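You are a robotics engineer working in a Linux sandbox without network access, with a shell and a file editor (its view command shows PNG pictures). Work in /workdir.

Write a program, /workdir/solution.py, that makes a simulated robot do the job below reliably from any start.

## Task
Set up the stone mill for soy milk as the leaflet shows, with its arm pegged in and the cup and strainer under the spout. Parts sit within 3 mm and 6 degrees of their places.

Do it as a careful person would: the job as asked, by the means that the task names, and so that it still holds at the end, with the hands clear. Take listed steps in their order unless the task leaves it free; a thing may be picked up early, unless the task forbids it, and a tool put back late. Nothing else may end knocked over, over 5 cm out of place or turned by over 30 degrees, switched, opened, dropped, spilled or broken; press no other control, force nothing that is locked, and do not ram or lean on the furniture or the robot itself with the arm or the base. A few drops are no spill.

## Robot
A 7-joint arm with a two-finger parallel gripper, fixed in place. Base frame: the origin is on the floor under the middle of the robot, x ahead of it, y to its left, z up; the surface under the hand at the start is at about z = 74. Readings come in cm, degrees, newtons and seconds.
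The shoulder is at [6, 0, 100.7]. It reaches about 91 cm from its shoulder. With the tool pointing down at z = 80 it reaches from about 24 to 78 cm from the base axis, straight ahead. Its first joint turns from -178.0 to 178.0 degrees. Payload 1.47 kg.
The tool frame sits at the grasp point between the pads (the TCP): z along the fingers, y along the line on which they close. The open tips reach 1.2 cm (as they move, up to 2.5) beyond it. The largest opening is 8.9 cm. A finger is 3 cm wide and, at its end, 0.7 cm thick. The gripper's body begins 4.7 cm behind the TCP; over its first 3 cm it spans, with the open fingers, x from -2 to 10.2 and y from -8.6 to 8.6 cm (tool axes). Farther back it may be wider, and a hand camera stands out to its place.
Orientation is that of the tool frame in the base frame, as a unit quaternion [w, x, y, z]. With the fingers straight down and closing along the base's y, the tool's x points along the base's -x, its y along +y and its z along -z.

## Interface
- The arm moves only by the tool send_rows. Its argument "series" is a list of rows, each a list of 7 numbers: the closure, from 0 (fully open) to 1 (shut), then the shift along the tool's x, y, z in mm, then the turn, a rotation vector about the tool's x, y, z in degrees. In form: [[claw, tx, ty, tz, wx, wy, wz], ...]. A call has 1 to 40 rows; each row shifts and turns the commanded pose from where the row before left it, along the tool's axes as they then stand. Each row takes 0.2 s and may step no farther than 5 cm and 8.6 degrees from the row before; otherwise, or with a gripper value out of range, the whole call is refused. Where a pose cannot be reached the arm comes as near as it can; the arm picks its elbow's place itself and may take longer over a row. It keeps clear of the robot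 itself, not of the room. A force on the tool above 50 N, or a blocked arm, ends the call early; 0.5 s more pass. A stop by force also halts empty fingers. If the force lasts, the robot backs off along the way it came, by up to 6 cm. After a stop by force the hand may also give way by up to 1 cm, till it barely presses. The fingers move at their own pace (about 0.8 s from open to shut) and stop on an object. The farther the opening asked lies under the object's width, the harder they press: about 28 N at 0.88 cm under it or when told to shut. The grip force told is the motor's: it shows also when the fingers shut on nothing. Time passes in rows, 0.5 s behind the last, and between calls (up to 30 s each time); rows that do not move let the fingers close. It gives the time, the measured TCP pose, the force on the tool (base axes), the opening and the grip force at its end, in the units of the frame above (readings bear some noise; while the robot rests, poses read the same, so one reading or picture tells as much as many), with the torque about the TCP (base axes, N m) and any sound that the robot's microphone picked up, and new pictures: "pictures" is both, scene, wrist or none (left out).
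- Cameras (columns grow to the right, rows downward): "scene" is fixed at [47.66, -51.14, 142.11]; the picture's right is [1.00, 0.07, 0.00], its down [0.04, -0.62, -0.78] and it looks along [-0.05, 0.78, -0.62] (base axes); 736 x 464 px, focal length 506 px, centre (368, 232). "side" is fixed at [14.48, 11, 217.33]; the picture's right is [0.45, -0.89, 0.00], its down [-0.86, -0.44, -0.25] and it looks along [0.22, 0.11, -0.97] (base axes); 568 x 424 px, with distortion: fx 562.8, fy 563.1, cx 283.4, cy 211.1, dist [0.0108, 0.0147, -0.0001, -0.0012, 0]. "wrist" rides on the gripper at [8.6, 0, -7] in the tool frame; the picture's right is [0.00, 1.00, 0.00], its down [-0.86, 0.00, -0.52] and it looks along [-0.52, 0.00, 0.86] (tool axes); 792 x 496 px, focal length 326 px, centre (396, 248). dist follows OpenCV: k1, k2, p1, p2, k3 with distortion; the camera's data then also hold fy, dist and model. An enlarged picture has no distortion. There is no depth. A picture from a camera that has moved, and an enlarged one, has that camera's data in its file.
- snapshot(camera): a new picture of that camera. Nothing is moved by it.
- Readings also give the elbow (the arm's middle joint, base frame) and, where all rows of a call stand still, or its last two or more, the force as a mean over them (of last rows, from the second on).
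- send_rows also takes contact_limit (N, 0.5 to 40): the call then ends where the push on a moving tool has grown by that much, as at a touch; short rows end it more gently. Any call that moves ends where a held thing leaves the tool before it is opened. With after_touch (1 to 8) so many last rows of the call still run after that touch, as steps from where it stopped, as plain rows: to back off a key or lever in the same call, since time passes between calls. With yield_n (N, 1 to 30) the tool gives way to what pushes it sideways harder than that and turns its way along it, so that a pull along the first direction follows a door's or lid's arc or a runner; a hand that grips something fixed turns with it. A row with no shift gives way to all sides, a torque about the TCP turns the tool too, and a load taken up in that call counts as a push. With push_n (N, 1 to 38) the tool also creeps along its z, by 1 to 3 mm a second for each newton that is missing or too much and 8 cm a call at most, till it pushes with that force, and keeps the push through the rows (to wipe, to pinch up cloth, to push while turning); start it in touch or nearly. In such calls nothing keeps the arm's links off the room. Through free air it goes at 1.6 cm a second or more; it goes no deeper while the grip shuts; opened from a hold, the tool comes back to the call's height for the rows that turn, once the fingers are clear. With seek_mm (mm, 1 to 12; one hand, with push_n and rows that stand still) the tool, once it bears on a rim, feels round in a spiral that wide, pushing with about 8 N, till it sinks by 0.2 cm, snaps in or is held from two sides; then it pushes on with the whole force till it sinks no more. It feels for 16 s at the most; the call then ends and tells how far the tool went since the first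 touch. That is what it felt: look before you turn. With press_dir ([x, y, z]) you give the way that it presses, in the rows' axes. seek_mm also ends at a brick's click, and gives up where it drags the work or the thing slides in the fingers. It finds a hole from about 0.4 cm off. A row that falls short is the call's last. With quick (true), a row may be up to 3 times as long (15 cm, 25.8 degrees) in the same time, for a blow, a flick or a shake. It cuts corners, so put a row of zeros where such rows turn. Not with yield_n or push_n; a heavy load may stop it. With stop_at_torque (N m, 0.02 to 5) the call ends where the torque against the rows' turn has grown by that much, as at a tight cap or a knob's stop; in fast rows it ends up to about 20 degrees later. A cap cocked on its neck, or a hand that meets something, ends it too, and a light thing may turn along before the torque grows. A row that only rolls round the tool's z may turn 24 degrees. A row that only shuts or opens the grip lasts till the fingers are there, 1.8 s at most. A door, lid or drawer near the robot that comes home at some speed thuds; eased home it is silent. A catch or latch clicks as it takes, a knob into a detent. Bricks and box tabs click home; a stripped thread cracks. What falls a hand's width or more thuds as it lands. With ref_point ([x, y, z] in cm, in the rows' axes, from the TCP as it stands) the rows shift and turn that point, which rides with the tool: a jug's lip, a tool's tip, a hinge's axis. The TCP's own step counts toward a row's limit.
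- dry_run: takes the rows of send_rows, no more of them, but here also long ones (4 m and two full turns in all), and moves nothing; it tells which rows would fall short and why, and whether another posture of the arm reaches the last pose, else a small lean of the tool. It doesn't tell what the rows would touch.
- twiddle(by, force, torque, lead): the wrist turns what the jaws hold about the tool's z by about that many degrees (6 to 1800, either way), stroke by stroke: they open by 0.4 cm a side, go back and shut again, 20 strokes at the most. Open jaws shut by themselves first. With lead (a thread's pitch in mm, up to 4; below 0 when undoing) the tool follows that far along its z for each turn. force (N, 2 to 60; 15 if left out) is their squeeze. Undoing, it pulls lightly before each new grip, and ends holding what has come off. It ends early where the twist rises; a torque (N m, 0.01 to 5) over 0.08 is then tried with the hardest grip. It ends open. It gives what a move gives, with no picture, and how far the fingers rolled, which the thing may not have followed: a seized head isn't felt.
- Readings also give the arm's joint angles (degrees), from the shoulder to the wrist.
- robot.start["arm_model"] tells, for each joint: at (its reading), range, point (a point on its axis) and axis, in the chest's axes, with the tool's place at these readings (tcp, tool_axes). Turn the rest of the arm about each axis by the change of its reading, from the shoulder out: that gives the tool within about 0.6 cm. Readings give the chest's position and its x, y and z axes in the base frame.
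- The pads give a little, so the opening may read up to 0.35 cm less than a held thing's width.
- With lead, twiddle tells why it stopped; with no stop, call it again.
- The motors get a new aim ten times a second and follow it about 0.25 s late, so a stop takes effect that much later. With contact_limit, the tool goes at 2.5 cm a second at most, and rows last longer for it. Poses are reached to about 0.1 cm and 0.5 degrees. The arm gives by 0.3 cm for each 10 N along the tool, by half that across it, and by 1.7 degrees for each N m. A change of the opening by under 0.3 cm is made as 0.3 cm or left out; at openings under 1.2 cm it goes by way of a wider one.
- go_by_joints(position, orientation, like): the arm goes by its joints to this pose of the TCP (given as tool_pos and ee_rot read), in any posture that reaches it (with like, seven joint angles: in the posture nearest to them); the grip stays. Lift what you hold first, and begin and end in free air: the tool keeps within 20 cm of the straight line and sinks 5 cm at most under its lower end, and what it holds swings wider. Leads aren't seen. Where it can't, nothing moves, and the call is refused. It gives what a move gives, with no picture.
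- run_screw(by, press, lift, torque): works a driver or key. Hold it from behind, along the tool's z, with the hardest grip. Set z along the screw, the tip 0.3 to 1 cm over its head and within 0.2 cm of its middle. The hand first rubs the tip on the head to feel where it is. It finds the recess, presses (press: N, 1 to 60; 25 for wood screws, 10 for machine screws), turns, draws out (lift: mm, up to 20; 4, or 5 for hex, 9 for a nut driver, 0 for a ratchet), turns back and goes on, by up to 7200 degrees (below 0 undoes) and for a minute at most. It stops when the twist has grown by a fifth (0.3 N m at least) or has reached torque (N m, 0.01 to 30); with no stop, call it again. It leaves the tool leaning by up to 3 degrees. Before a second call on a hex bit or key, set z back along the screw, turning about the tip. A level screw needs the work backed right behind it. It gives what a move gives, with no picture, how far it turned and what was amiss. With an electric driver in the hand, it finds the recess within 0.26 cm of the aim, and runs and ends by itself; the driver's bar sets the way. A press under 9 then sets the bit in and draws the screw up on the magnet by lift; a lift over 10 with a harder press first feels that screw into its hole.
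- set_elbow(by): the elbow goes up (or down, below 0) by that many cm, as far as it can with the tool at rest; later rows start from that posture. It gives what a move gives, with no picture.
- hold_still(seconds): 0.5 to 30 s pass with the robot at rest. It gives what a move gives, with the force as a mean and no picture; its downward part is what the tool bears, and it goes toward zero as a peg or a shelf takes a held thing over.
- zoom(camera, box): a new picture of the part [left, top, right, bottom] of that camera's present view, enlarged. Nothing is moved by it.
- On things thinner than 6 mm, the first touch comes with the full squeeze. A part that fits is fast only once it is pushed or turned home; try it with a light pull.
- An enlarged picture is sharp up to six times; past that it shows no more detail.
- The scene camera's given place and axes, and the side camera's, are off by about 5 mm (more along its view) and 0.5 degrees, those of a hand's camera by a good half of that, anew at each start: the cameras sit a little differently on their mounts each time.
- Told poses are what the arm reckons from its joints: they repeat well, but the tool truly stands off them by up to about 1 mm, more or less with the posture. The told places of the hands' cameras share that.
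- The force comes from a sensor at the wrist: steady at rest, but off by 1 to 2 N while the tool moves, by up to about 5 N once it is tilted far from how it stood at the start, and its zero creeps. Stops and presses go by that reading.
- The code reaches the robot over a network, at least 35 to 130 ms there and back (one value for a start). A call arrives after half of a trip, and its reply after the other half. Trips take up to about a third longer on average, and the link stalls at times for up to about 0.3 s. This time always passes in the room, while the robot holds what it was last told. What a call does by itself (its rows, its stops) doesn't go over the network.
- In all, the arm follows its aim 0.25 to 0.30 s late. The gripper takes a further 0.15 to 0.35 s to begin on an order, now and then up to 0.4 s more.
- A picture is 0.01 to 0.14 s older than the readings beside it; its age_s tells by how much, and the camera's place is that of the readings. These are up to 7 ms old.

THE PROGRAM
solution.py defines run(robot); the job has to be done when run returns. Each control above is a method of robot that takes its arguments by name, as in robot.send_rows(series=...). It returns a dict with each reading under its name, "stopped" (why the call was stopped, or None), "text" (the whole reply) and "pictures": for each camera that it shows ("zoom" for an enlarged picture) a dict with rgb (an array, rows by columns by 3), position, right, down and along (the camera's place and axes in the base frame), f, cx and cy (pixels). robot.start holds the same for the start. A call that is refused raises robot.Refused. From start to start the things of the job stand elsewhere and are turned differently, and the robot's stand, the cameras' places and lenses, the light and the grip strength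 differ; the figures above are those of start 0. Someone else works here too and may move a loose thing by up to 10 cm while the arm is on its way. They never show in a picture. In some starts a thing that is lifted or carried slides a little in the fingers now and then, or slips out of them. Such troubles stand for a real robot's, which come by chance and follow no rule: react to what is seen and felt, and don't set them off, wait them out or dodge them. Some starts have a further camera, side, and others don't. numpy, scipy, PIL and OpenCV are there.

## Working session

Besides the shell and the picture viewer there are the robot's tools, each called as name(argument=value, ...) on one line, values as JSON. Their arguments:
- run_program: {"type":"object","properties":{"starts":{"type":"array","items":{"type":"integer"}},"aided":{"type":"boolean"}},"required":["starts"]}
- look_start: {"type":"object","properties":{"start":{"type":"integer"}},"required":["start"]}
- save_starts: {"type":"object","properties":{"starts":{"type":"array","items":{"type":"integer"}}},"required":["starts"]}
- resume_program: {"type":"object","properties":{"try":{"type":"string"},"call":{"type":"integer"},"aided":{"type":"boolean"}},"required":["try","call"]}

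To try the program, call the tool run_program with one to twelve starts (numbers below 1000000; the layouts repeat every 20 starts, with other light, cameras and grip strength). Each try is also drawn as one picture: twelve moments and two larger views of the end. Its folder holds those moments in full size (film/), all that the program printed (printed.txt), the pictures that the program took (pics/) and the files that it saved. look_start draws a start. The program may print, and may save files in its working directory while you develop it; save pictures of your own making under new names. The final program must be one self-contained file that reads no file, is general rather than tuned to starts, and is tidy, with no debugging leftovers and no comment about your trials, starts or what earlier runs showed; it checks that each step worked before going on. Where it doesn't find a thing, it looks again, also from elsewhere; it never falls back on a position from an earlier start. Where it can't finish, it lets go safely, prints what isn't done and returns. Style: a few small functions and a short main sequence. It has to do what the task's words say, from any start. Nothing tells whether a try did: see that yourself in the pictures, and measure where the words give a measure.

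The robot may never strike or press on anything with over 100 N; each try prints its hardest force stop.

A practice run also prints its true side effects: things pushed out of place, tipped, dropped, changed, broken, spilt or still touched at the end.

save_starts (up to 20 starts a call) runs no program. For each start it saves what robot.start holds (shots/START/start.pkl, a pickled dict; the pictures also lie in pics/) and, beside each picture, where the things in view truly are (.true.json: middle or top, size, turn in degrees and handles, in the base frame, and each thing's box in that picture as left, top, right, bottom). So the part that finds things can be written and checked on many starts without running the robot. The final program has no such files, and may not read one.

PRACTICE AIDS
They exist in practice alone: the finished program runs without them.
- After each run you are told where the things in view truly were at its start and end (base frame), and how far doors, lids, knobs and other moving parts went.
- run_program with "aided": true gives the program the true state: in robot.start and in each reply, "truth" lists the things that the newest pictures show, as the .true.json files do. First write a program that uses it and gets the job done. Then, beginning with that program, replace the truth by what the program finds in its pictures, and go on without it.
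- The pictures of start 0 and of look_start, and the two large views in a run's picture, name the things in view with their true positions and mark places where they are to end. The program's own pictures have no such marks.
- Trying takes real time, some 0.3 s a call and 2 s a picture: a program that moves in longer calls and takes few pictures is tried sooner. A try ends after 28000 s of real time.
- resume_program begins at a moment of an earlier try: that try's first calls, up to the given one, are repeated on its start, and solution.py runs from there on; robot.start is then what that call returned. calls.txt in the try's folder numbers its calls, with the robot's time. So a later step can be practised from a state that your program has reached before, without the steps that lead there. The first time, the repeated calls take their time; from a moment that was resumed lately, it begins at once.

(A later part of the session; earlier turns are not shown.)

View /tmp/o.png

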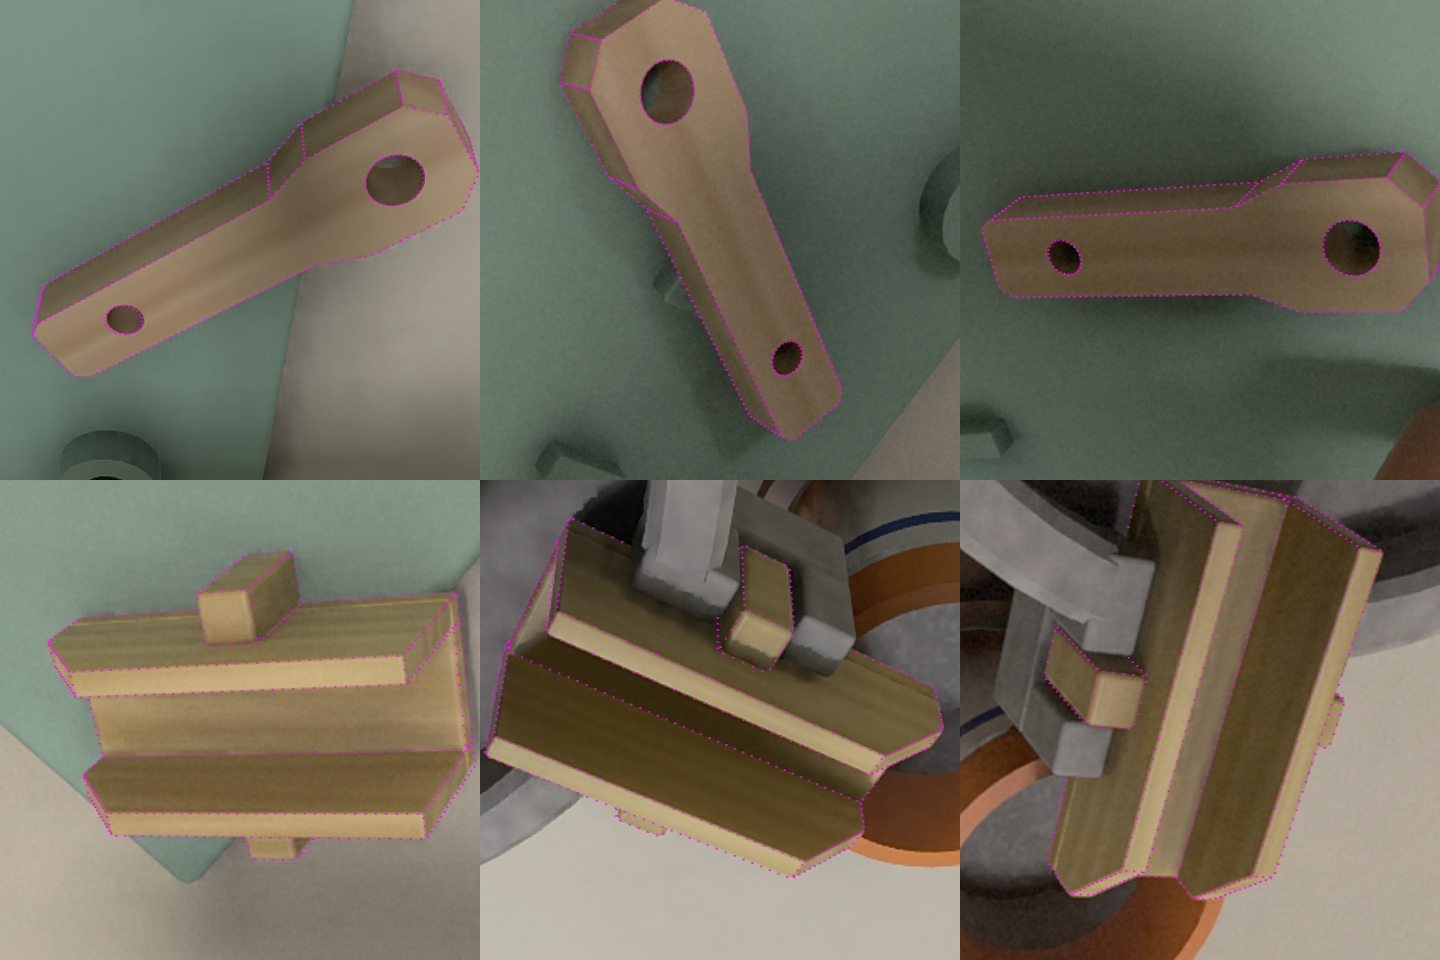

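```bash
cd /workdir && wc -l src/*.py && cat src/a_geometry.py src/b_models.py
```

```text
  269 src/a_geometry.py
  152 src/b_models.py
  156 src/c_vision.py
  227 src/d_search.py
   65 src/e_arm.py
  136 src/f_plan.py
  138 src/g_rig.py
  226 src/h_look.py
  317 src/i_work.py
 1686 total
"""Sets up the stone mill as its leaflet shows. Lengths are in cm, poses are 4 x 4 matrices."""
from collections import Counter, namedtuple
from contextlib import suppress
from functools import lru_cache
from itertools import product

import cv2
import numpy as np
from scipy.ndimage import gaussian_filter1d
from scipy.spatial.transform import Rotation

X, Y, Z = np.eye(3)
GRAZE = 0.07


# ---------------------------------------------------------------- geometry

def unit(v):
    v = np.asarray(v, float)
    return v / (np.linalg.norm(v, axis=-1, keepdims=True) + 1e-12)


def pose(position=(0, 0, 0), rotation=np.eye(3)):
    T = np.eye(4)
    T[:3, :3], T[:3, 3] = rotation, position
    return T


def shift(x=0.0, y=0.0, z=0.0):
    return pose((x, y, z))


def turn(axis, degrees):
    return pose(rotation=Rotation.from_rotvec(unit(axis) * np.radians(degrees)).as_matrix())


def inverse(T):
    return pose(-T[:3, :3].T @ T[:3, 3], T[:3, :3].T)


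def apply(T, points):
    """Moves points by a pose, or by each of many."""
    return np.asarray(points, float) @ T[..., :3, :3].swapaxes(-1, -2) + (T[:3, 3] if T.ndim == 2 else T[:, None, :3, 3])


def small_move(step):
    return pose(step[:3], Rotation.from_rotvec(step[3:]).as_matrix())


def as_step(T):
    return np.r_[T[:3, 3], Rotation.from_matrix(T[:3, :3]).as_rotvec()]


def angle(a, b):
    return np.degrees(np.arccos(np.clip(unit(a) @ unit(b), -1, 1)))


def heading_of(v):
    return np.degrees(np.arctan2(v[1], v[0]))


def align(a, b):
    """The least turn that takes direction a to direction b."""
    axis = np.cross(a, b)
    if np.linalg.norm(axis) < 1e-9:
        axis = np.cross(a, (0.3, 0.5, 0.8))
    return turn(axis, angle(a, b))


def spread(a, b, step):
    """Evenly spaced points between a and b, ends left out."""
    a, b = np.asarray(a, float), np.asarray(b, float)
    n = max(1, round(np.linalg.norm(b - a) / step))
    return a + np.multiply.outer((np.arange(n) + 0.5) / n, b - a)


def line(a, b, step):
    """Points of a straight edge, each with its tangent."""
    points = spread(a, b, step)
    return np.c_[points, np.tile(unit(np.subtract(b, a)), (len(points), 1))]


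def circle(radius, z, step, x=0.0, y=0.0):
    """Points of a level round edge, each with its tangent."""
    t = spread([0], [2 * np.pi], min(step / radius, 0.3))[:, 0]
    c, s = np.cos(t), np.sin(t)
    return np.c_[x + radius * c, y + radius * s, z + 0 * t, -s, c, 0 * t]


def moved(T, samples):
    """Moves points that each carry a direction."""
    return np.c_[apply(T, samples[:, :3]), samples[:, 3:] @ T[:3, :3].T]


def polygon_distance(corners, points, sides=slice(None)):
    """Signed distance of 2D points from a polygon, measured to the given sides."""
    along = np.roll(corners, -1, 0) - corners
    dx, dy = points[:, :1] - corners[:, 0], points[:, 1:2] - corners[:, 1]
    t = np.clip((dx * along[:, 0] + dy * along[:, 1]) / (along ** 2).sum(1), 0, 1)
    gap = np.sqrt(((dx - t * along[:, 0]) ** 2 + (dy - t * along[:, 1]) ** 2)[:, sides].min(1))
    crossings = ((dy >= 0) != (dy >= along[:, 1])) & ((dx * along[:, 1] < dy * along[:, 0]) == (along[:, 1] > 0))
    return np.where(crossings.sum(1) % 2, -gap, gap)


class Lathe:
    """A solid of revolution about z, from its anticlockwise (radius, height) outline.

    With gap, a slot of that half width is cut out of it along +x."""

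    def __init__(self, outline, colour=None, frame=np.eye(4), gap=-np.inf):
        self.corners, self.colour, self.frame, self.gap = np.array(outline, float), colour, frame, gap
        ends = np.roll(self.corners, -1, 0)
        self.real = self.corners[:, 0] + ends[:, 0] > 0
        self.starts, self.ends = self.corners[self.real], ends[self.real]

    def in_gap(self, x, y):
        return np.minimum(self.gap - abs(y), x)

    def uncut(self, samples):
        samples = np.vstack([np.zeros((0, 6)), *samples])
        return samples[self.in_gap(*samples.T[:2]) < 0]

    def distance(self, p):
        whole = polygon_distance(self.corners, np.c_[np.hypot(p[:, 0], p[:, 1]), p[:, 2]], self.real)
        return np.maximum(whole, self.in_gap(*p.T[:2]))

    def crossed(self, p, rays):
        """Which rays, leaving the points p, pass through a face."""
        (r0, z0), (dr, dz) = self.starts.T, (self.ends - self.starts).T
        climb = np.where(abs(rays[:, 2:]) < 1e-4, 1e-4, rays[:, 2:])
        t0, dt = (z0 - p[:, 2:]) / climb, dz / climb
        x0, y0, dx, dy = p[:, :1] + rays[:, :1] * t0, p[:, 1:2] + rays[:, 1:2] * t0, rays[:, :1] * dt, rays[:, 1:2] * dt
        a, b, c = dx * dx + dy * dy - dr * dr, x0 * dx + y0 * dy - r0 * dr, x0 * x0 + y0 * y0 - r0 * r0
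        with np.errstate(invalid="ignore", divide="ignore"):
            s = (np.multiply.outer((1, -1), np.sqrt(b * b - a * c)) - b) / a
            hit = (abs(s - 0.5) <= 0.5) & (t0 + s * dt > GRAZE) & (self.in_gap(x0 + s * dx, y0 + s * dy) < 0)
        return hit.any((0, 2))

    def surface(self, step):
        rings = []
        for a, b in zip(self.starts, self.ends):
            dr, dz = unit(b - a)
            for r, z in spread(a, b, step):
                ring = circle(r, z, step)
                rings.append(np.c_[ring[:, :3], dz * ring[:, 4], -dz * ring[:, 3], 0 * ring[:, 5] - dr])
        return self.uncut(rings)

    def creases(self, step):
        c = self.corners
        bends = (unit(c - np.roll(c, 1, 0)) * unit(np.roll(c, -1, 0) - c)).sum(1)
        return self.uncut(circle(r, z, step) for (r, z), bend in zip(c, bends) if r > 0 and bend < 0.9)

    def flanks(self, step, eye):
        """The lines along which the round faces turn away from the eye."""
        found = []
        for (r0, z0), (r1, z1) in zip(self.starts, self.ends):
            if z1 - z0 > 0.25:
                cosine = (r0 + (eye[2] - z0) * (r1 - r0) / (z1 - z0)) / (np.hypot(*eye[:2]) + 1e-9)
                for side in (1, -1) if abs(cosine) < 1 else ():
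                    t = np.arctan2(eye[1], eye[0]) + side * np.arccos(cosine)
                    out = np.array([np.cos(t), np.sin(t), 0])
                    found.append(line(r0 * out + z0 * Z, r1 * out + z1 * Z, step))
        return self.uncut(found)


class Prism:
    """An anticlockwise (x, y) outline drawn out between two heights."""

    def __init__(self, outline, low, high, colour=None, frame=np.eye(4)):
        self.corners, self.colour, self.frame = np.array(outline, float), colour, frame
        self.low, self.high = low, high
        self.starts, self.ends = self.corners, np.roll(self.corners, -1, 0)

    def distance(self, p):
        flat, tall = polygon_distance(self.corners, p), np.maximum(self.low - p[:, 2], p[:, 2] - self.high)
        return np.minimum(np.maximum(flat, tall), 0) + np.hypot(np.maximum(flat, 0), np.maximum(tall, 0))

    def crossed(self, p, rays):
        """Which rays, leaving the points p, pass through a face."""
        (x0, y0), (dx, dy) = self.starts.T, (self.ends - self.starts).T
        x, y, slant = x0 - p[:, :1], y0 - p[:, 1:2], rays[:, :1] * dy - rays[:, 1:2] * dx + 1e-12
        t, s = (x * dy - y * dx) / slant, (x * rays[:, 1:2] - y * rays[:, :1]) / slant
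        z = p[:, 2:] + t * rays[:, 2:]
        hit = ((t > GRAZE) & (abs(s - 0.5) <= 0.5) & (self.low < z) & (z < self.high)).any(1)
        for z in self.low, self.high:
            t = (z - p[:, 2]) / (rays[:, 2] + 1e-12)
            hit |= (t > GRAZE) & (polygon_distance(self.corners, p + t[:, None] * rays) < 0)
        return hit

    def surface(self, step):
        found = []
        for a, b in zip(self.starts, self.ends):
            dx, dy = unit(b - a)
            found += [(*p, z, dy, -dx, 0) for p in spread(a, b, step) for z, in spread([self.low], [self.high], step)]
        low, high = self.corners.min(0), self.corners.max(0)
        grid = np.array([(x, y) for x, in spread(low[:1], high[:1], step) for y, in spread(low[1:], high[1:], step)])
        for p in grid[polygon_distance(self.corners, grid) < 0]:
            found += [(*p, self.low, 0, 0, -1), (*p, self.high, 0, 0, 1)]
        return np.array(found)

    def creases(self, step):
        level = [line((*a, z), (*b, z), step) for a, b in zip(self.starts, self.ends) for z in (self.low, self.high)]
        return np.vstack(level + [line((*a, self.low), (*a, self.high), step) for a in self.corners])

    def flanks(self, step, eye):
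        return np.zeros((0, 6))


def block(x0, x1, y0, y1, z0, z1, colour=None):
    y0, y1 = sorted((y0, y1))
    return Prism([(x0, y0), (x1, y0), (x1, y1), (x0, y1)], z0, z1, colour)


class Shape:
    """Solids joined rigidly, with marks (holes, stripes) that show as edges on them."""

    def __init__(self, solids, marks=(), step=0.25):
        self.solids, self.step = [(solid, inverse(solid.frame)) for solid in solids], step
        self.creases = np.vstack([moved(solid.frame, solid.creases(step)) for solid in solids] + list(marks))
        skins = [moved(solid.frame, solid.surface(step)) for solid in solids]
        self.skin = np.vstack(skins)
        self.colours = list(dict.fromkeys(solid.colour for solid in solids))
        self.paint = np.repeat([self.colours.index(solid.colour) for solid in solids], [len(skin) for skin in skins])
        self.centre = (self.creases[:, :3].min(0) + self.creases[:, :3].max(0)) / 2
        self.radius = np.linalg.norm(self.creases[:, :3] - self.centre, axis=1).max()

    def distance(self, points):
        return np.min([solid.distance(apply(back, points)) for solid, back in self.solids], 0)

    def edges(self, eye):
        flanks = [moved(solid.frame, solid.flanks(self.step, apply(back, eye))) for solid, back in self.solids]
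        return np.vstack([self.creases] + flanks)

    def hides(self, points, eye):
        """Which points have this shape between them and the eye."""
        rays, hidden = unit(eye - points), np.zeros(len(points), bool)
        near = np.linalg.norm(np.cross(self.centre - points, rays), axis=1) < self.radius
        for solid, back in self.solids if near.any() else ():
            hidden[near] |= solid.crossed(apply(back, points[near]), rays[near] @ back[:3, :3].T)
        return hidden


class Body:
    """A shape at a pose."""

    def __init__(self, shape, T):
        self.shape, self.pose, self.back = shape, T, inverse(T)
        self.centre = apply(T, shape.centre)

    def distance(self, points, limit=3.0):
        """How far the points are from the body, exact up to the limit."""
        gaps = np.full(len(points), limit)
        near = np.linalg.norm(points - self.centre, axis=1) < self.shape.radius + limit
        if near.any():
            gaps[near] = np.minimum(self.shape.distance(apply(self.back, points[near])), limit)
        return gaps

    def hides(self, points, eye):
        return self.shape.hides(apply(self.back, points), apply(self.back, eye))

    def edges(self, eye):
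        return moved(self.pose, self.shape.edges(apply(self.back, eye)))

    def skin(self):
        return moved(self.pose, self.shape.skin)

    def turned(self, rotation):
        """The body turned about its middle, in the base's axes."""
        return Body(self.shape, pose(self.centre) @ rotation @ pose(-self.centre) @ self.pose)


# ---------------------------------------------------------------- the things of the job

TABLE, TABLE_SIZE, TALLEST, OPENING = 74.0, (124, 80), 101.0, 8.87
ON_EDGE = turn(X, 90)
MOUNT = pose((8.6, 0, -7), np.array([(0, 1, 0), (-0.8554, 0, -0.518), (-0.518, 0, 0.8554)]).T)

# Log of red and of blue over green, against the table top: the two means, their spreads and their correlation.
COLOURS = {
    "table": (0, 0, 0.014, 0.021, -0.17),
    "mat": (-0.228, -0.006, 0.022, 0.022, 0.5),
    "rosewood": (0.169, -0.015, 0.043, 0.05, -0.76),
    "granite": (-0.019, 0.07, 0.012, 0.018, -0.17),
    "slate": (-0.07, 0.15, 0.016, 0.022, 0.16),
    "red": (0.361, -0.149, 0.076, 0.053, -0.53),
    "beech": (0.157, -0.191, 0.045, 0.06, -0.7),
    "china": (-0.055, 0.089, 0.033, 0.033, 0.66),
    "bamboo": (0.103, -0.26, 0.036, 0.092, -0.6),
    "mesh": (0.012, 0.071, 0.065, 0.043, -0.8),
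    "orange": (0.456, -0.312, 0.108, 0.137, -0.85),
    "brass": (0.157, -0.771, 0.074, 0.152, -0.6),
}


def basin_shape():
    bowl = [(0, 7.7), (8.1, 7.7), (8.5, 8.1), (8.5, 9), (4.7, 9), (4.7, 11.7), (4.6, 11.8), (0.73, 11.8),
            (0.65, 11.72), (0.65, 10.3), (0, 10.3)]
    rim = [(7.4, 9), (8.5, 9), (8.5, 10.3), (8.3, 10.5), (7.6, 10.5), (7.4, 10.3)]
    ring = [(2.6, 1.6), (3.3, 1.6), (3.3, 2.3), (2.8, 2.3)]
    posts = [block(a, b, side * 1.4, side * 2.14, 9, 10.43, "granite")
             for a, b in ((7.21, 8.54), (9.56, 10.39)) for side in (1, -1)]
    return Shape([Lathe(bowl, "granite"), Lathe(rim, "granite", gap=1.4), Lathe(ring, "rosewood", shift(13.8)),
                  block(7.21, 10.39, -2.14, 2.14, 7.7, 9, "granite"), *posts,
                  block(-8.72, 17.42, -6.97, 6.97, 0, 1.6, "rosewood")], step=0.4)


def stone_shape():
    outline = [(0, 0), (4.5, 0), (4.7, 0.2), (4.7, 3.4), (4.5, 3.6), (2.6, 3.6), (2.6, 5), (2.43, 5.19),
               (2.05, 5.19), (1.9, 5), (1.9, 3.6), (0, 3.6)]
    mouth = [line((4.6, y, 1.39), (4.6, y, 2.78), 0.1) for y in (-0.955, 0.955)]
    for z in 1.39, 2.78:
        rim = circle(4.7, z, 0.1)
        mouth.append(rim[rim[:, 0] > 4.6])
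    holes = [circle(0.36, 3.6, 0.08, 3.75), circle(0.445, 3.6, 0.1, -1.4)]
    return Shape([Lathe(outline, "slate")], mouth + holes)


def arm_shape():
    half = [(0, 0.7), (0.3, 0.9), (6, 0.9), (7, 1.3), (9, 1.3), (9.6, 0.7)]
    holes = [circle(r, z, 0.1, x) for x, r in ((1.9, 0.39), (8.2, 0.55)) for z in (-0.655, 0.655)]
    return Shape([Prism([(x, -y) for x, y in half] + half[::-1], -0.655, 0.655, "beech")], holes, 0.15)


def spout_shape():
    wall = [(-2.75, 0), (3.43, 0), (3.43, 1.04), (2.24, 2.45), (-2.75, 2.45)]
    walls = [Prism(wall, low, low + 0.38, "bamboo", ON_EDGE) for low in (-1.29, 0.91)]
    lugs = [block(-0.39, 0.39, side * 1.29, side * 2.04, 0, 1.7, "bamboo") for side in (1, -1)]
    return Shape(walls + lugs + [block(-2.75, 3.43, -0.91, 0.91, 0, 0.35, "bamboo")], step=0.15)


def rack_shape():
    """The mat that carries three ring holders and two ribs."""
    rings = [Lathe([(hole, 1), (outer, 1), (outer, top), (hole, top)], "mat", shift(x, y))
             for x, y, outer, hole, top in ((-8.57, -5.46, 1.25, 0.65, 2), (5.94, -6.17, 1.2, 0.55, 2.05),
                                            (-8.86, 5.05, 1, 0.35, 2.4))]
    ribs = [block(-4.52, -2.52, y - 0.3, y + 0.3, 1, 1.8, "mat") for y in (-0.5, 4.5)]
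    return Shape([block(-11.5, 11.5, -9.5, 9.5, 0, 1, "mat"), *rings, *ribs], step=0.4)


def leaflet_shape():
    plate = [(0, 0), (0.4, 0), (15.6, 26.3), (15.25, 26.5)]
    return Shape([Prism(plate, -21, 21, "granite", turn(Z, 90) @ ON_EDGE)], step=1)


def tip_reach(width):
    """How far the finger tips stand beyond the TCP."""
    return np.sqrt(5.5 ** 2 - (width / 2 - 0.9) ** 2) - 2.99


@lru_cache(None)
def hand_shape(width):
    half, tip = width / 2, tip_reach(width)
    link = [(1.3, -7.6), (1.3, -10), (5.2, -10), (half + 4.3, tip - 8.4), (half + 4.3, tip - 6.2),
            (half + 1.3, tip - 3.6), (half + 0.2, tip - 4), (half + 0.2, tip - 5)]
    body = [(-3.9, -18), (3.9, -18), (3.9, -11), (2.3, -4.7), (-2.3, -4.7), (-3.9, -11)]
    solids = [Prism(body, -5.2, 5.2, frame=ON_EDGE), block(-5.7, -3.3, -1.7, 1.7, -12.2, -8.2)]
    for side in 1, -1:
        solids += [block(-1.6, 1.6, side * half, side * (half + 0.7), tip - 4, tip),
                   block(-0.75, 0.75, side * (half + 0.7), side * (half + 1.2), tip - 4, tip - 0.8),
                   Prism(link, -1.4, 1.4, frame=turn(Z, 90 * side) @ ON_EDGE)]
    return Shape(solids, step=0.8)


@lru_cache(None)
def hand_points(width):
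    """Points on the ends of the fingers, and on the rest of the hand with its camera."""
    shape = hand_shape(width)
    fine = np.vstack([moved(solid.frame, solid.creases(0.35)) for solid, _ in shape.solids])[:, :3]
    camera = np.vstack([block(8.1, 10.5, -1.2, 1.2, -9.6, -7).creases(1.2), line((3.6, 0, -12), (9, 0, -8.4), 1)])
    coarse = np.vstack([shape.creases, shape.skin[::3], camera])[:, :3]
    ends = tip_reach(width) - 3.5
    return np.vstack([fine[fine[:, 2] > ends], coarse[coarse[:, 2] > ends]]), coarse[coarse[:, 2] <= ends]


def turned_shape(outline, colour, step, marks=()):
    return Shape([Lathe(outline, colour)], marks, step)


SHAPES = {
    "rack": rack_shape(),
    "mat": Shape([block(-11.5, 11.5, -9.5, 9.5, 0, 1, "mat")], step=0.4),
    "leaflet": leaflet_shape(),
    "basin": basin_shape(),
    "stone": stone_shape(),
    "arm": arm_shape(),
    "spout": spout_shape(),
    "pivot": turned_shape([(0, 0), (0.45, 0), (0.6, 0.15), (0.6, 2.65), (0.45, 2.8), (0, 2.8)], "brass", 0.1),
    "peg": turned_shape([(0, 0), (0.16, 0), (0.3, 0.3), (0.3, 2), (0.62, 2), (0.62, 4.3), (0.45, 4.5), (0, 4.5)],
                        "bamboo", 0.1),
    "handle": turned_shape([(0, 0), (0.33, 0), (0.49, 0.18), (0.49, 1.3), (0.92, 1.3), (1.1, 4.2), (1.1, 6.6),
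                            (0.9, 7.1), (0.5, 7.295), (0, 7.3)], "red", 0.12),
    "hopper": turned_shape([(1.4, 0), (1.6, 0), (1.83, 0.18), (1.83, 1.9), (2.9, 3.67), (2.9, 4.93), (2.54, 4.93),
                            (2.54, 3.9), (2.43, 3.53), (1.5, 2.05), (1.4, 1.7)], "beech", 0.2),
    "cup": turned_shape([(0, 0), (2.35, 0), (2.49, 0.15), (2.9, 5.1), (2.82, 5.2), (2.67, 5.2), (2.2, 0.4), (0, 0.4)],
                        "china", 0.2, [circle(2.83, 4.19, 0.2), circle(2.86, 4.58, 0.2)]),
    "strainer": Shape([Lathe([(2.1, 1.72), (2.47, 1.75), (2.9, 2.2), (2.9, 3.4), (2.55, 3.4)], "orange"),
                       Lathe([(0, 0), (1.95, 0), (2.34, 1.75), (2.1, 1.72), (1.85, 0.18), (0, 0.18)], "mesh")],
                      step=0.2),
}

# In the leaflet's order: what each part sits on, its pose there, how deep it goes in, how far it may be let fall.
Seat = namedtuple("Seat", "on pose depth fall")
SEATS = {
    "pivot": Seat("basin", shift(z=10.25), 1.55, 0.7),
    "stone": Seat("basin", shift(z=11.8) @ turn(Z, -90), 1.3, 0),
    "arm": Seat("stone", shift(1.85, 0, 2.085), 2.85, 0),
    "peg": Seat("stone", shift(3.75, 0, 1.6), 2, 0.5),
    "handle": Seat("arm", shift(8.2, 0, -0.645), 1.3, 0),
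    "hopper": Seat("stone", shift(z=3.55), 1.55, 0),
    "cup": Seat("basin", shift(13.8, 0, 1.6), 0.7, 0),
    "strainer": Seat("cup", shift(z=2.98), 2.2, 0),
    "spout": Seat("basin", shift(9.05, 0, 9.1), 1.33, 0.3),
}
HOMES = {"rack": ("pivot", "stone", "arm", "peg", "handle"), "mat": ("hopper", "cup", "strainer", "spout")}
COVERS = {"pivot": "stone", "stone": "arm", "cup": "strainer"}
PINS = "pivot", "peg", "handle"
ROUND = *PINS, "hopper", "cup", "strainer"
SPINS = np.array([turn(Z, degrees) for degrees in range(0, 360, 15)])
SYMMETRIES = dict.fromkeys(SEATS, SPINS) | {
    "pivot": np.vstack([SPINS, SPINS @ shift(z=2.8) @ turn(X, 180)]),
    "arm": np.array([np.eye(4), turn(X, 180)]), "stone": SPINS[:1], "spout": SPINS[:1]}
```

```bash
cd /workdir && cat src/c_vision.py src/d_search.py
```

```text
# ---------------------------------------------------------------- measuring in pictures

SURE = 0.9
LEVEL, NEAR = (3, 3, 0.02, 0.001, 0.001, 0.1), (0.1, 0.1, 0.1, 0.03, 0.03, 0.03)


class View:
    """A picture with its camera, and the hand if it is the wrist's."""

    def __init__(self, picture, mounting=np.eye(4), width=None, white=(0, 0)):
        axes = Rotation.from_matrix(np.c_[picture["right"], picture["down"], picture["along"]]).as_matrix()
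        self.told = pose(picture["position"], axes)
        self.f, self.centre = picture["f"], np.array([picture["cx"], picture["cy"]]) - 0.5
        self.size = np.array(picture["rgb"].shape[1::-1])
        self.logs = cv2.GaussianBlur(np.log(picture["rgb"].astype(np.float32) + 12), (0, 0), 0.8)
        self.white, self.tool = white, self.told @ inverse(MOUNT)
        self.hand = [] if width is None else [Body(hand_shape(round(width, 1)), self.tool)]
        self.mount(mounting)

    def mount(self, mounting):
        """Corrects the camera's told pose by the way it really sits."""
        self.camera = self.told @ mounting
        self.back, self.eye = inverse(self.camera), self.camera[:3, 3]

    def project(self, points):
        p = apply(self.back, points)
        return self.centre + self.f * p[..., :2] / np.maximum(p[..., 2:], 1e-3)

    def unproject(self, pixels, depth):
        return apply(self.camera, depth * np.c_[(pixels - self.centre) / self.f, np.ones(len(pixels))])

    def chroma(self, pixels):
        logs = sample(self.logs, pixels)
        return logs[..., ::2] - logs[..., 1:2] - self.white

    def scale(self, point):
        """Pixels to a cm at that point."""
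        return self.f / max(apply(self.back, point)[2], 1)

    def shows(self, points, bodies=()):
        """Which points are in the picture and not behind the hand or one of the bodies."""
        seen = (abs(self.project(points) - self.size / 2) < self.size / 2 - 4).all(1)
        for body in [*bodies, *self.hand]:
            seen[seen] = ~body.hides(points[seen], self.eye)
        return seen

    def visible_edges(self, body, others):
        edges = body.edges(self.eye)
        return edges[self.shows(edges[:, :3], [body, *others])]

    def profiles(self, edges, reach):
        """Looks across each model edge, reach pixels either way: its normal, and where and how strong edges are."""
        at = self.project(edges[:, :3])
        along = unit(self.project(edges[:, :3] + 0.01 * edges[:, 3:]) - at)
        across = along[:, ::-1] * (-1, 1)
        steps = np.arange(-reach - 2, reach + 3)
        lines = at[:, None] + across[:, None] * steps[:, None]
        profile = sum(sample(self.logs, lines + k * along[:, None]) for k in (-3, -1.5, 0, 1.5, 3)) / 5
        slope = np.linalg.norm(profile[:, 2:] - profile[:, :-2], axis=2) / 2
        before, here, after = slope[:, :-2], slope[:, 1:-1], slope[:, 2:]
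        strength = here ** 2 / (here ** 2 + 0.04 ** 2) * ((here >= after) & (here > before) & (here > 0.012))
        offsets = steps[2:-2] + np.clip(0.5 * (before - after) / (before - 2 * here + after - 1e-9), -0.5, 0.5)
        return across, offsets, strength

    def match(self, edges, blur):
        """Pairs model edges with the picture's, after a vote on their common shift: normals, offsets and weights."""
        reach = int(3 * blur) + 2
        across, offsets, strength = self.profiles(edges, reach)
        shifts = np.mgrid[-2:2:17j, -2:2:17j].reshape(2, -1)
        shifts = shifts[:, np.hypot(*shifts) <= 2]
        expected = blur * across @ shifts
        smooth = cv2.GaussianBlur(strength, (2 * reach + 1, 1), 0.5 + blur / 6)
        votes = np.take_along_axis(smooth, np.round(expected).astype(int) + reach, 1).sum(0)
        expected = expected[:, [(votes * bell(np.hypot(*shifts), 3)).argmax()]]
        weights = strength * bell(offsets - expected, 0.5 + blur / 2)
        best = np.arange(len(edges)), weights.argmax(1)
        return across, offsets[best], weights[best]


def bell(x, width):
    return np.exp(-0.5 * (x / width) ** 2)


def sample(image, pixels):
    pixels = pixels.astype(np.float32)
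    return cv2.remap(image, pixels[..., 0], pixels[..., 1], cv2.INTER_LINEAR, borderMode=cv2.BORDER_REPLICATE)


def edge_equations(body, view, others, tolerance):
    """A row for each edge point: how it moves with the body (6) and with the camera (6), its miss, its weight."""
    edges = view.visible_edges(body, others)
    if len(edges) < 5:
        return np.zeros((0, 14))
    blur = max(tolerance * view.scale(body.centre), 1)
    across, offsets, weights = view.match(edges, blur)
    points = edges[:, :3]
    pull = np.stack([((view.project(points + 1e-3 * axis) - view.project(points)) * across).sum(1) / 1e-3
                     for axis in (X, Y, Z)], 1)
    R, C = body.pose[:3, :3], view.camera[:3, :3]
    rows = np.c_[pull @ R, np.cross(points - body.pose[:3, 3], pull) @ R,
                 -pull @ C, -np.cross(points - view.eye, pull) @ C, offsets]
    return np.c_[rows / (0.5 + blur / 2), weights]


def robust_step(rows, strayed, doubt):
    """The step that explains most of the misses, held back by how far the unknowns have strayed already."""
    A, misses, weights = rows[:, :len(doubt)], rows[:, 12], 0.1 * rows[:, 13]
    trust, firm = weights, 1 / np.square(doubt)
    for _ in range(5):
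        step = np.linalg.solve(A.T * trust @ A + np.diag(firm), A.T * trust @ misses - firm * strayed)
        trust = weights / (1 + (misses - A @ step) ** 2) ** 2
    return step


def fit(body, views, others, tolerances, doubt=(1, 1, 1, 0.3, 0.3, 0.3)):
    """Moves a body onto its edges in the views; doubt is how far (cm, radians) it may be from where it was put."""
    first = body
    for tolerance in tolerances:
        rows = np.vstack([edge_equations(body, view, others, tolerance) for view in views])
        body = Body(body.shape, body.pose @ small_move(robust_step(rows, as_step(first.back @ body.pose), doubt)))
    return body


def edge_support(body, views, others, tolerance=0.04, power=0.5):
    """How well the views bear out the body's edges, counted up by a power of the share of them that shows."""
    support, usual = [0.0], 0.6 * len(views) * len(body.shape.creases)
    for view in views:
        edges = view.visible_edges(body, others)
        if len(edges):
            blur = max(tolerance * view.scale(body.centre), 0.8)
            _, offsets, strength = view.profiles(edges, int(2 * blur) + 1)
            support += list((strength * bell(offsets, blur)).max(1))
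    return np.mean(support) * (len(support) / usual) ** power


def best_heading(body, views, others):
    """The body turned a little about its z, to where its edges are borne out best."""
    turned = [Body(body.shape, body.pose @ turn(Z, degrees)) for degrees in np.arange(-7, 7.1, 0.7)]
    return max(turned, key=lambda rival: edge_support(rival, views, others, 0.1))


def calibrate(basin, views):
    """Fits the level basin together with the way that the wrist camera sits on its mount."""
    first, mounting = basin, np.eye(4)
    doubt = (9, 9, 0.03, 1e-3, 1e-3, 9, 0.4, 0.4, 0.4, 0.01, 0.01, 0.01)
    for tolerances in np.geomspace(0.6, 0.08, 9), np.geomspace(0.2, 0.04, 9):
        basin = best_heading(basin, views, [])
        for tolerance in tolerances:
            rows = np.vstack([edge_equations(basin, view, [], tolerance) for view in views])
            step = robust_step(rows, np.r_[as_step(first.back @ basin.pose), as_step(mounting)], doubt)
            basin, mounting = Body(basin.shape, basin.pose @ small_move(step[:6])), mounting @ small_move(step[6:])
            for view in views:
                view.mount(mounting)
    return basin, mounting


# ---------------------------------------------------------------- finding things

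def likeness(chroma, colour):
    """From -1 to 1: how much rather the pixels are of this colour than of the others."""
    odds = {}
    for name, (red, blue, red_spread, blue_spread, link) in COLOURS.items():
        a, b = (chroma[..., 0] - red) / red_spread, (chroma[..., 1] - blue) / blue_spread
        far = (a * a - 2 * link * a * b + b * b) / (1 - link ** 2)
        odds[name] = (1 + far / 4) ** -3 / (red_spread * blue_spread * np.sqrt(1 - link ** 2))
    anything = 0.05 + 0.03 * sum(odds.values()) + 0.3 * (odds["table"] + odds["mat"])
    own = odds[colour] * (3 if colour in ("table", "mat") else 1)
    return (own - anything) / (own + anything)


def ground_grid(centre, reach, cell, z=TABLE):
    steps = np.arange(-reach, reach + cell / 2, cell)
    return np.stack(np.broadcast_arrays(centre[0] + steps, centre[1] + steps[:, None], z), -1)


def table_white(view):
    """The commonest chroma of the surface under the camera."""
    points = ground_grid(view.eye + 15 * view.camera[:3, 2], 30, 1.5).reshape(-1, 3)
    chroma = view.chroma(view.project(points[view.shows(points)])[None])[0] + view.white
    white = np.median(chroma, 0)
    for width in np.geomspace(0.06, 0.02, 12):
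        white = np.average(chroma, 0, bell(chroma - white, width).prod(1) + 1e-12)
    return white


def find_plate(corners, tone, views, masks, frame, reach):
    """The pose within reach (x, y, heading) of the frame at which a plate's tone stands out best along its rim."""
    sides = np.roll(corners, -1, 0) - corners
    rim = np.vstack([spread(a, a + side, np.linalg.norm(side) / 10) for a, side in zip(corners, sides)])
    inward = np.repeat(unit(np.roll(sides, -1, 0)), 10, 0)
    pixels, images = np.mgrid[:792:3, :496:3].T, []
    for view in views:
        seen = view.shows(view.unproject(pixels.reshape(-1, 2), 100), masks).reshape(pixels.shape[:2])
        images.append(np.where(seen, tone(view, pixels), np.nan).astype(np.float32))
    random = np.random.default_rng(0)
    tries = random.uniform(-1, 1, (12000, 3)) * reach
    for strip in 2.5, 2, 1.5, 1, 0.7:
        poses = np.tile(np.eye(4), (len(tries), 1, 1))
        poses[:, :2, 3], poses[:, :3, :3] = tries[:, :2], Rotation.from_rotvec(tries[:, 2:] * Z, degrees=True).as_matrix()
        inner, outer = (apply(frame @ poses, rim + way * inward) for way in (strip, -strip))
        rises = [sample(image, view.project(inner) / 3) - sample(image, view.project(outer) / 3)
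                 for view, image in zip(views, images)]
        contrast = np.nansum(np.clip(rises, -1, 1), 0) / (np.isfinite(rises).sum(0) + 0.5)
        best = np.argsort(-contrast.sum(1))[:40]
        tries = np.repeat(tries[best], 50, 0) + random.normal(0, 0.6 * strip, (2000, 3))
    return frame @ poses[best[0]]


def find_furniture(basin, views, shoulder):
    """The table's frame (x along its front, y away from the robot), the two mats and the leaflet."""
    def oblong(size, z):
        return np.array([(-1, -1, 0), (1, -1, 0), (1, 1, 0), (-1, 1, 0)]) * (*size, 0) / 2 + z * Z

    ahead = shift(*basin.centre[:2], TABLE) @ turn(Z, heading_of(basin.centre - shoulder) - 90)
    table = find_plate(oblong(TABLE_SIZE, 0), lambda view, at: sample(view.logs, at)[..., 1], views, [basin],
                       ahead @ shift(y=10), (25, 22, 35))
    found = {}
    for name, side in ("rack", -1), ("mat", 1):
        found[name] = find_plate(oblong((23, 19), 1), lambda view, at: likeness(view.chroma(at), "mat"), views, [basin],
                                 table @ shift(28 * side, -10), (24, 24, 40))
    plate = np.array([(-21, 0, 0), (21, 0, 0), (21, 15.25, 26.5), (-21, 15.25, 26.5)])
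    found["leaflet"] = find_plate(plate, lambda view, at: np.clip(view.chroma(at)[..., 1] / 0.07, 0, 1), views, [basin],
                                  table @ shift(y=12), (28, 16, 30))
    return table, {name: fit(Body(SHAPES[name], T), views, [basin], (0.8, 0.6, 0.4, 0.2, 0.1, 0.1), LEVEL)
                   for name, T in found.items()}


def colour_map(points, views, colour, masks):
    """The likeness at a grid of points, over the views that show them."""
    total, count = -0.05, 0.3
    for view in views:
        seen = view.shows(points.reshape(-1, 3), masks).reshape(points.shape[:2])
        total, count = total + seen * likeness(view.chroma(view.project(points)), colour), count + seen
    return (total / count).astype(np.float32)


class Patch:
    """The colours of one view round a place, against which silhouettes of one shape are scored."""

    def __init__(self, view, shape, place, reach, masks, others):
        self.view, self.shape, self.place = view, shape, place
        self.cell = 1.3 * shape.step * view.scale(place)
        self.half, self.slack = (int(length / (1.3 * shape.step)) + 4 for length in (1.2 * shape.radius, reach))
        pixels = view.project(place) + self.cell * ground_grid((0, 0), self.half + self.slack, 1)[..., :2]
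        depth, flat = view.f / view.scale(place), pixels.reshape(-1, 2)
        seen = view.shows(view.unproject(flat, max(depth - shape.radius, 1)), others)
        seen &= view.shows(view.unproject(flat, 3 * depth), masks)
        chroma = view.chroma(pixels)
        self.maps = [(likeness(chroma, colour) * seen.reshape(pixels.shape[:2])).astype(np.float32)
                     for colour in shape.colours]
        self.weight = seen.mean() + 1e-6

    def scores(self, body, offsets):
        """Up to 1, for each offset of the body: its colours lie under its silhouette, and not round it."""
        points, middle = apply(body.pose, self.shape.skin[:, :3]), self.view.project(body.centre)
        order = np.argsort(-apply(self.view.back, points)[:, 2])
        x, y = np.clip(np.round((self.view.project(points) - middle) / self.cell) + self.half, 0, 2 * self.half)[order].T
        paint = np.zeros((2 * self.half + 1,) * 2, np.uint8)
        paint[y.astype(int), x.astype(int)] = self.shape.paint[order] + 1
        inside = np.sign(paint)
        ring = cv2.dilate(inside, np.ones((5, 5))) - inside
        parts = [(image, paint == k + 1) for k, image in enumerate(self.maps)] + [(-np.max(self.maps, 0), ring)]
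        total = sum(cv2.matchTemplate(image, mask.astype(np.float32), cv2.TM_CCORR) for image, mask in parts)
        at = (self.view.project(body.centre + offsets) - self.view.project(self.place)) / self.cell + self.slack
        return sample(total, at[None])[0] / (inside.sum() + ring.sum())


def colour_masks(shape, others):
    """The known bodies that could be taken for this shape by their colour."""
    return [body for body in others if body.shape is SHAPES["leaflet"] or any(
        likeness(np.array(COLOURS[theirs][:2]), shape.colours[0]) > -0.5 for theirs in body.shape.colours)]


def colour_support(body, views, others):
    patches = [Patch(view, body.shape, body.centre, 0, colour_masks(body.shape, others), others) for view in views]
    return np.average([patch.scores(body, np.zeros((1, 3)))[0] for patch in patches],
                      weights=[patch.weight for patch in patches])


def likely_places(shape, views, others, ground, count):
    """The places over the ground grid where the shape's first colour gathers."""
    masks, cell = colour_masks(shape, others), ground[0, 1, 0] - ground[0, 0, 0]
    blobs = []
    for height in 0.25, 0.6, 1, 1.4:
        likely = np.maximum(colour_map(ground + height * shape.radius * Z, views, shape.colours[0], masks), 0) ** 2
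        narrow, wide = (cv2.GaussianBlur(likely, (0, 0), share * shape.radius / cell) for share in (0.3, 0.7))
        blobs.append(narrow - wide)
    likely = np.max(blobs, 0)
    places, least = [], max(0.2 * likely.max(), 0.01)
    while len(places) < count and likely.max() > least:
        places.append(ground.reshape(-1, 3)[likely.argmax()])
        likely[np.linalg.norm(ground - places[-1], axis=2) < 1.2 * shape.radius] = 0
    return places


def resting_turns(name):
    yaws = [turn(Z, yaw) for yaw in range(0, 360, 15)]
    if name == "basin":
        return yaws
    if name in ("arm", "spout"):
        return [yaw @ turn(X, roll) for yaw in yaws for roll in ((0, 90) if name == "arm" else (0, 90, 180, 270))]
    return [np.eye(4), turn(X, 180)] + [yaw @ ON_EDGE for yaw in yaws]


def best_silhouette(bodies, patches, reach):
    """For each of the bodies, its score and the body shifted to where its silhouette fits best."""
    shape = bodies[0].shape
    offsets = np.mgrid[-reach:reach:15j, -reach:reach:15j, -0.5:0.5:3j].reshape(3, -1).T
    found = []
    for body in bodies:
        scores = sum(patch.weight * patch.scores(body, offsets) for patch in patches)
        scores = scores / sum(patch.weight for patch in patches) - 0.02 * abs(offsets[:, 2])
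        found.append((scores.max(), Body(shape, pose(offsets[scores.argmax()]) @ body.pose)))
    return sorted(found, key=lambda pair: -pair[0])


def guesses_at(name, place, views, others):
    """A few unlike poses in which the thing may rest at this place, with their scores and the views of it."""
    shape = SHAPES[name]
    reach = 0.8 + 0.35 * shape.radius
    bodies = [Body(shape, T @ pose(-shape.centre)) for T in resting_turns(name)]
    bodies = [Body(shape, pose(place - body.skin()[:, 2].min() * Z) @ body.pose) for body in bodies]
    middle = np.mean([body.centre for body in bodies], 0)
    patches = [Patch(view, shape, middle, 1.5 * reach + 1.5, colour_masks(shape, others), others)
               for view in views if view.shows(middle[None])[0]]
    guesses = []
    for score, body in best_silhouette(bodies, patches, reach) if patches else ():
        fresh = all(np.linalg.norm(as_step(body.back @ other.pose)[3:]) > 0.9 for _, other, _ in guesses)
        if fresh and len(guesses) < 4 or np.allclose(body.pose[:3, :3], np.eye(3)):
            guesses.append((score, body, [patch.view for patch in patches]))
    return guesses


def support(body, views, others):
    """Up to 2: how well edges and colours bear the body out."""
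    return edge_support(body, views, others) + colour_support(body, views, others)


def best_fit(bodies, views, others):
    """The support and the body that comes out best when each is fitted to its edges."""
    fitted = [fit(body, views, others, (0.35, 0.25, 0.2, 0.15, 0.1, 0.07, 0.05)) for body in bodies]
    return max(((support(body, views, others), body) for body in fitted), key=lambda pair: pair[0])


def rivals(name, body):
    """The poses that this one is easily mistaken for."""
    leaned = [body.turned(turn(axis, degrees)) for axis in (X, Y) for degrees in (-13, 13)]
    own_turns = {"handle": [(X, 180)], "peg": [(X, 180)], "spout": [(Z, 180)], "arm": [(Z, 180), (X, 30), (X, -30)]}
    return leaned + [body.turned(turn(body.pose[:3, :3] @ axis, degrees)) for axis, degrees in own_turns.get(name, ())]


def polish(name, best, views, others):
    """Goes on to a rival pose for as long as one fits the views better."""
    for _ in range(0 if name == "basin" else 4):
        rival = best_fit(rivals(name, best[1]), views, others)
        if rival[0] < best[0] + 0.01:
            break
        best = rival
    return spun_to_holes(best[1], views, others) if name == "stone" else best


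def spun_to_holes(stone, views, others):
    """The stone turned about its axis till its two holes lie on dark spots, after its support."""
    spins, darkness = np.array([stone.pose @ turn(Z, degrees) for degrees in range(360)]), 0
    for view in views:
        for spots in apply(spins, [(3.75, 0, 3.6), (-1.4, 0, 3.6)]).swapaxes(0, 1):
            green = sample(view.logs, view.project(spots)[None])[0, :, 1]
            darkness += (np.median(green) - green) * view.shows(spots, [stone, *others])
    best = gaussian_filter1d(darkness, 4, mode="wrap").argmax()
    stone = fit(Body(stone.shape, spins[best]), views, others, (0.15, 0.1, 0.07, 0.05, 0.04))
    return support(stone, views, others), stone


def find(name, views, others, ground):
    """The best-supported body of that name on the ground grid, after its support."""
    places = likely_places(SHAPES[name], views, others, ground, 6)
    guesses = sorted((guess for place in places for guess in guesses_at(name, place, views, others)), key=lambda g: -g[0])
    fits = [(best_fit([body], showing, others), showing) for score, body, showing in guesses[:10]
            if score > guesses[0][0] - 0.3]
    fits.sort(key=lambda entry: -entry[0][0])
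    return max([(0, None)] + [polish(name, *entry, others) for entry in fits[:2]], key=lambda pair: pair[0])
```

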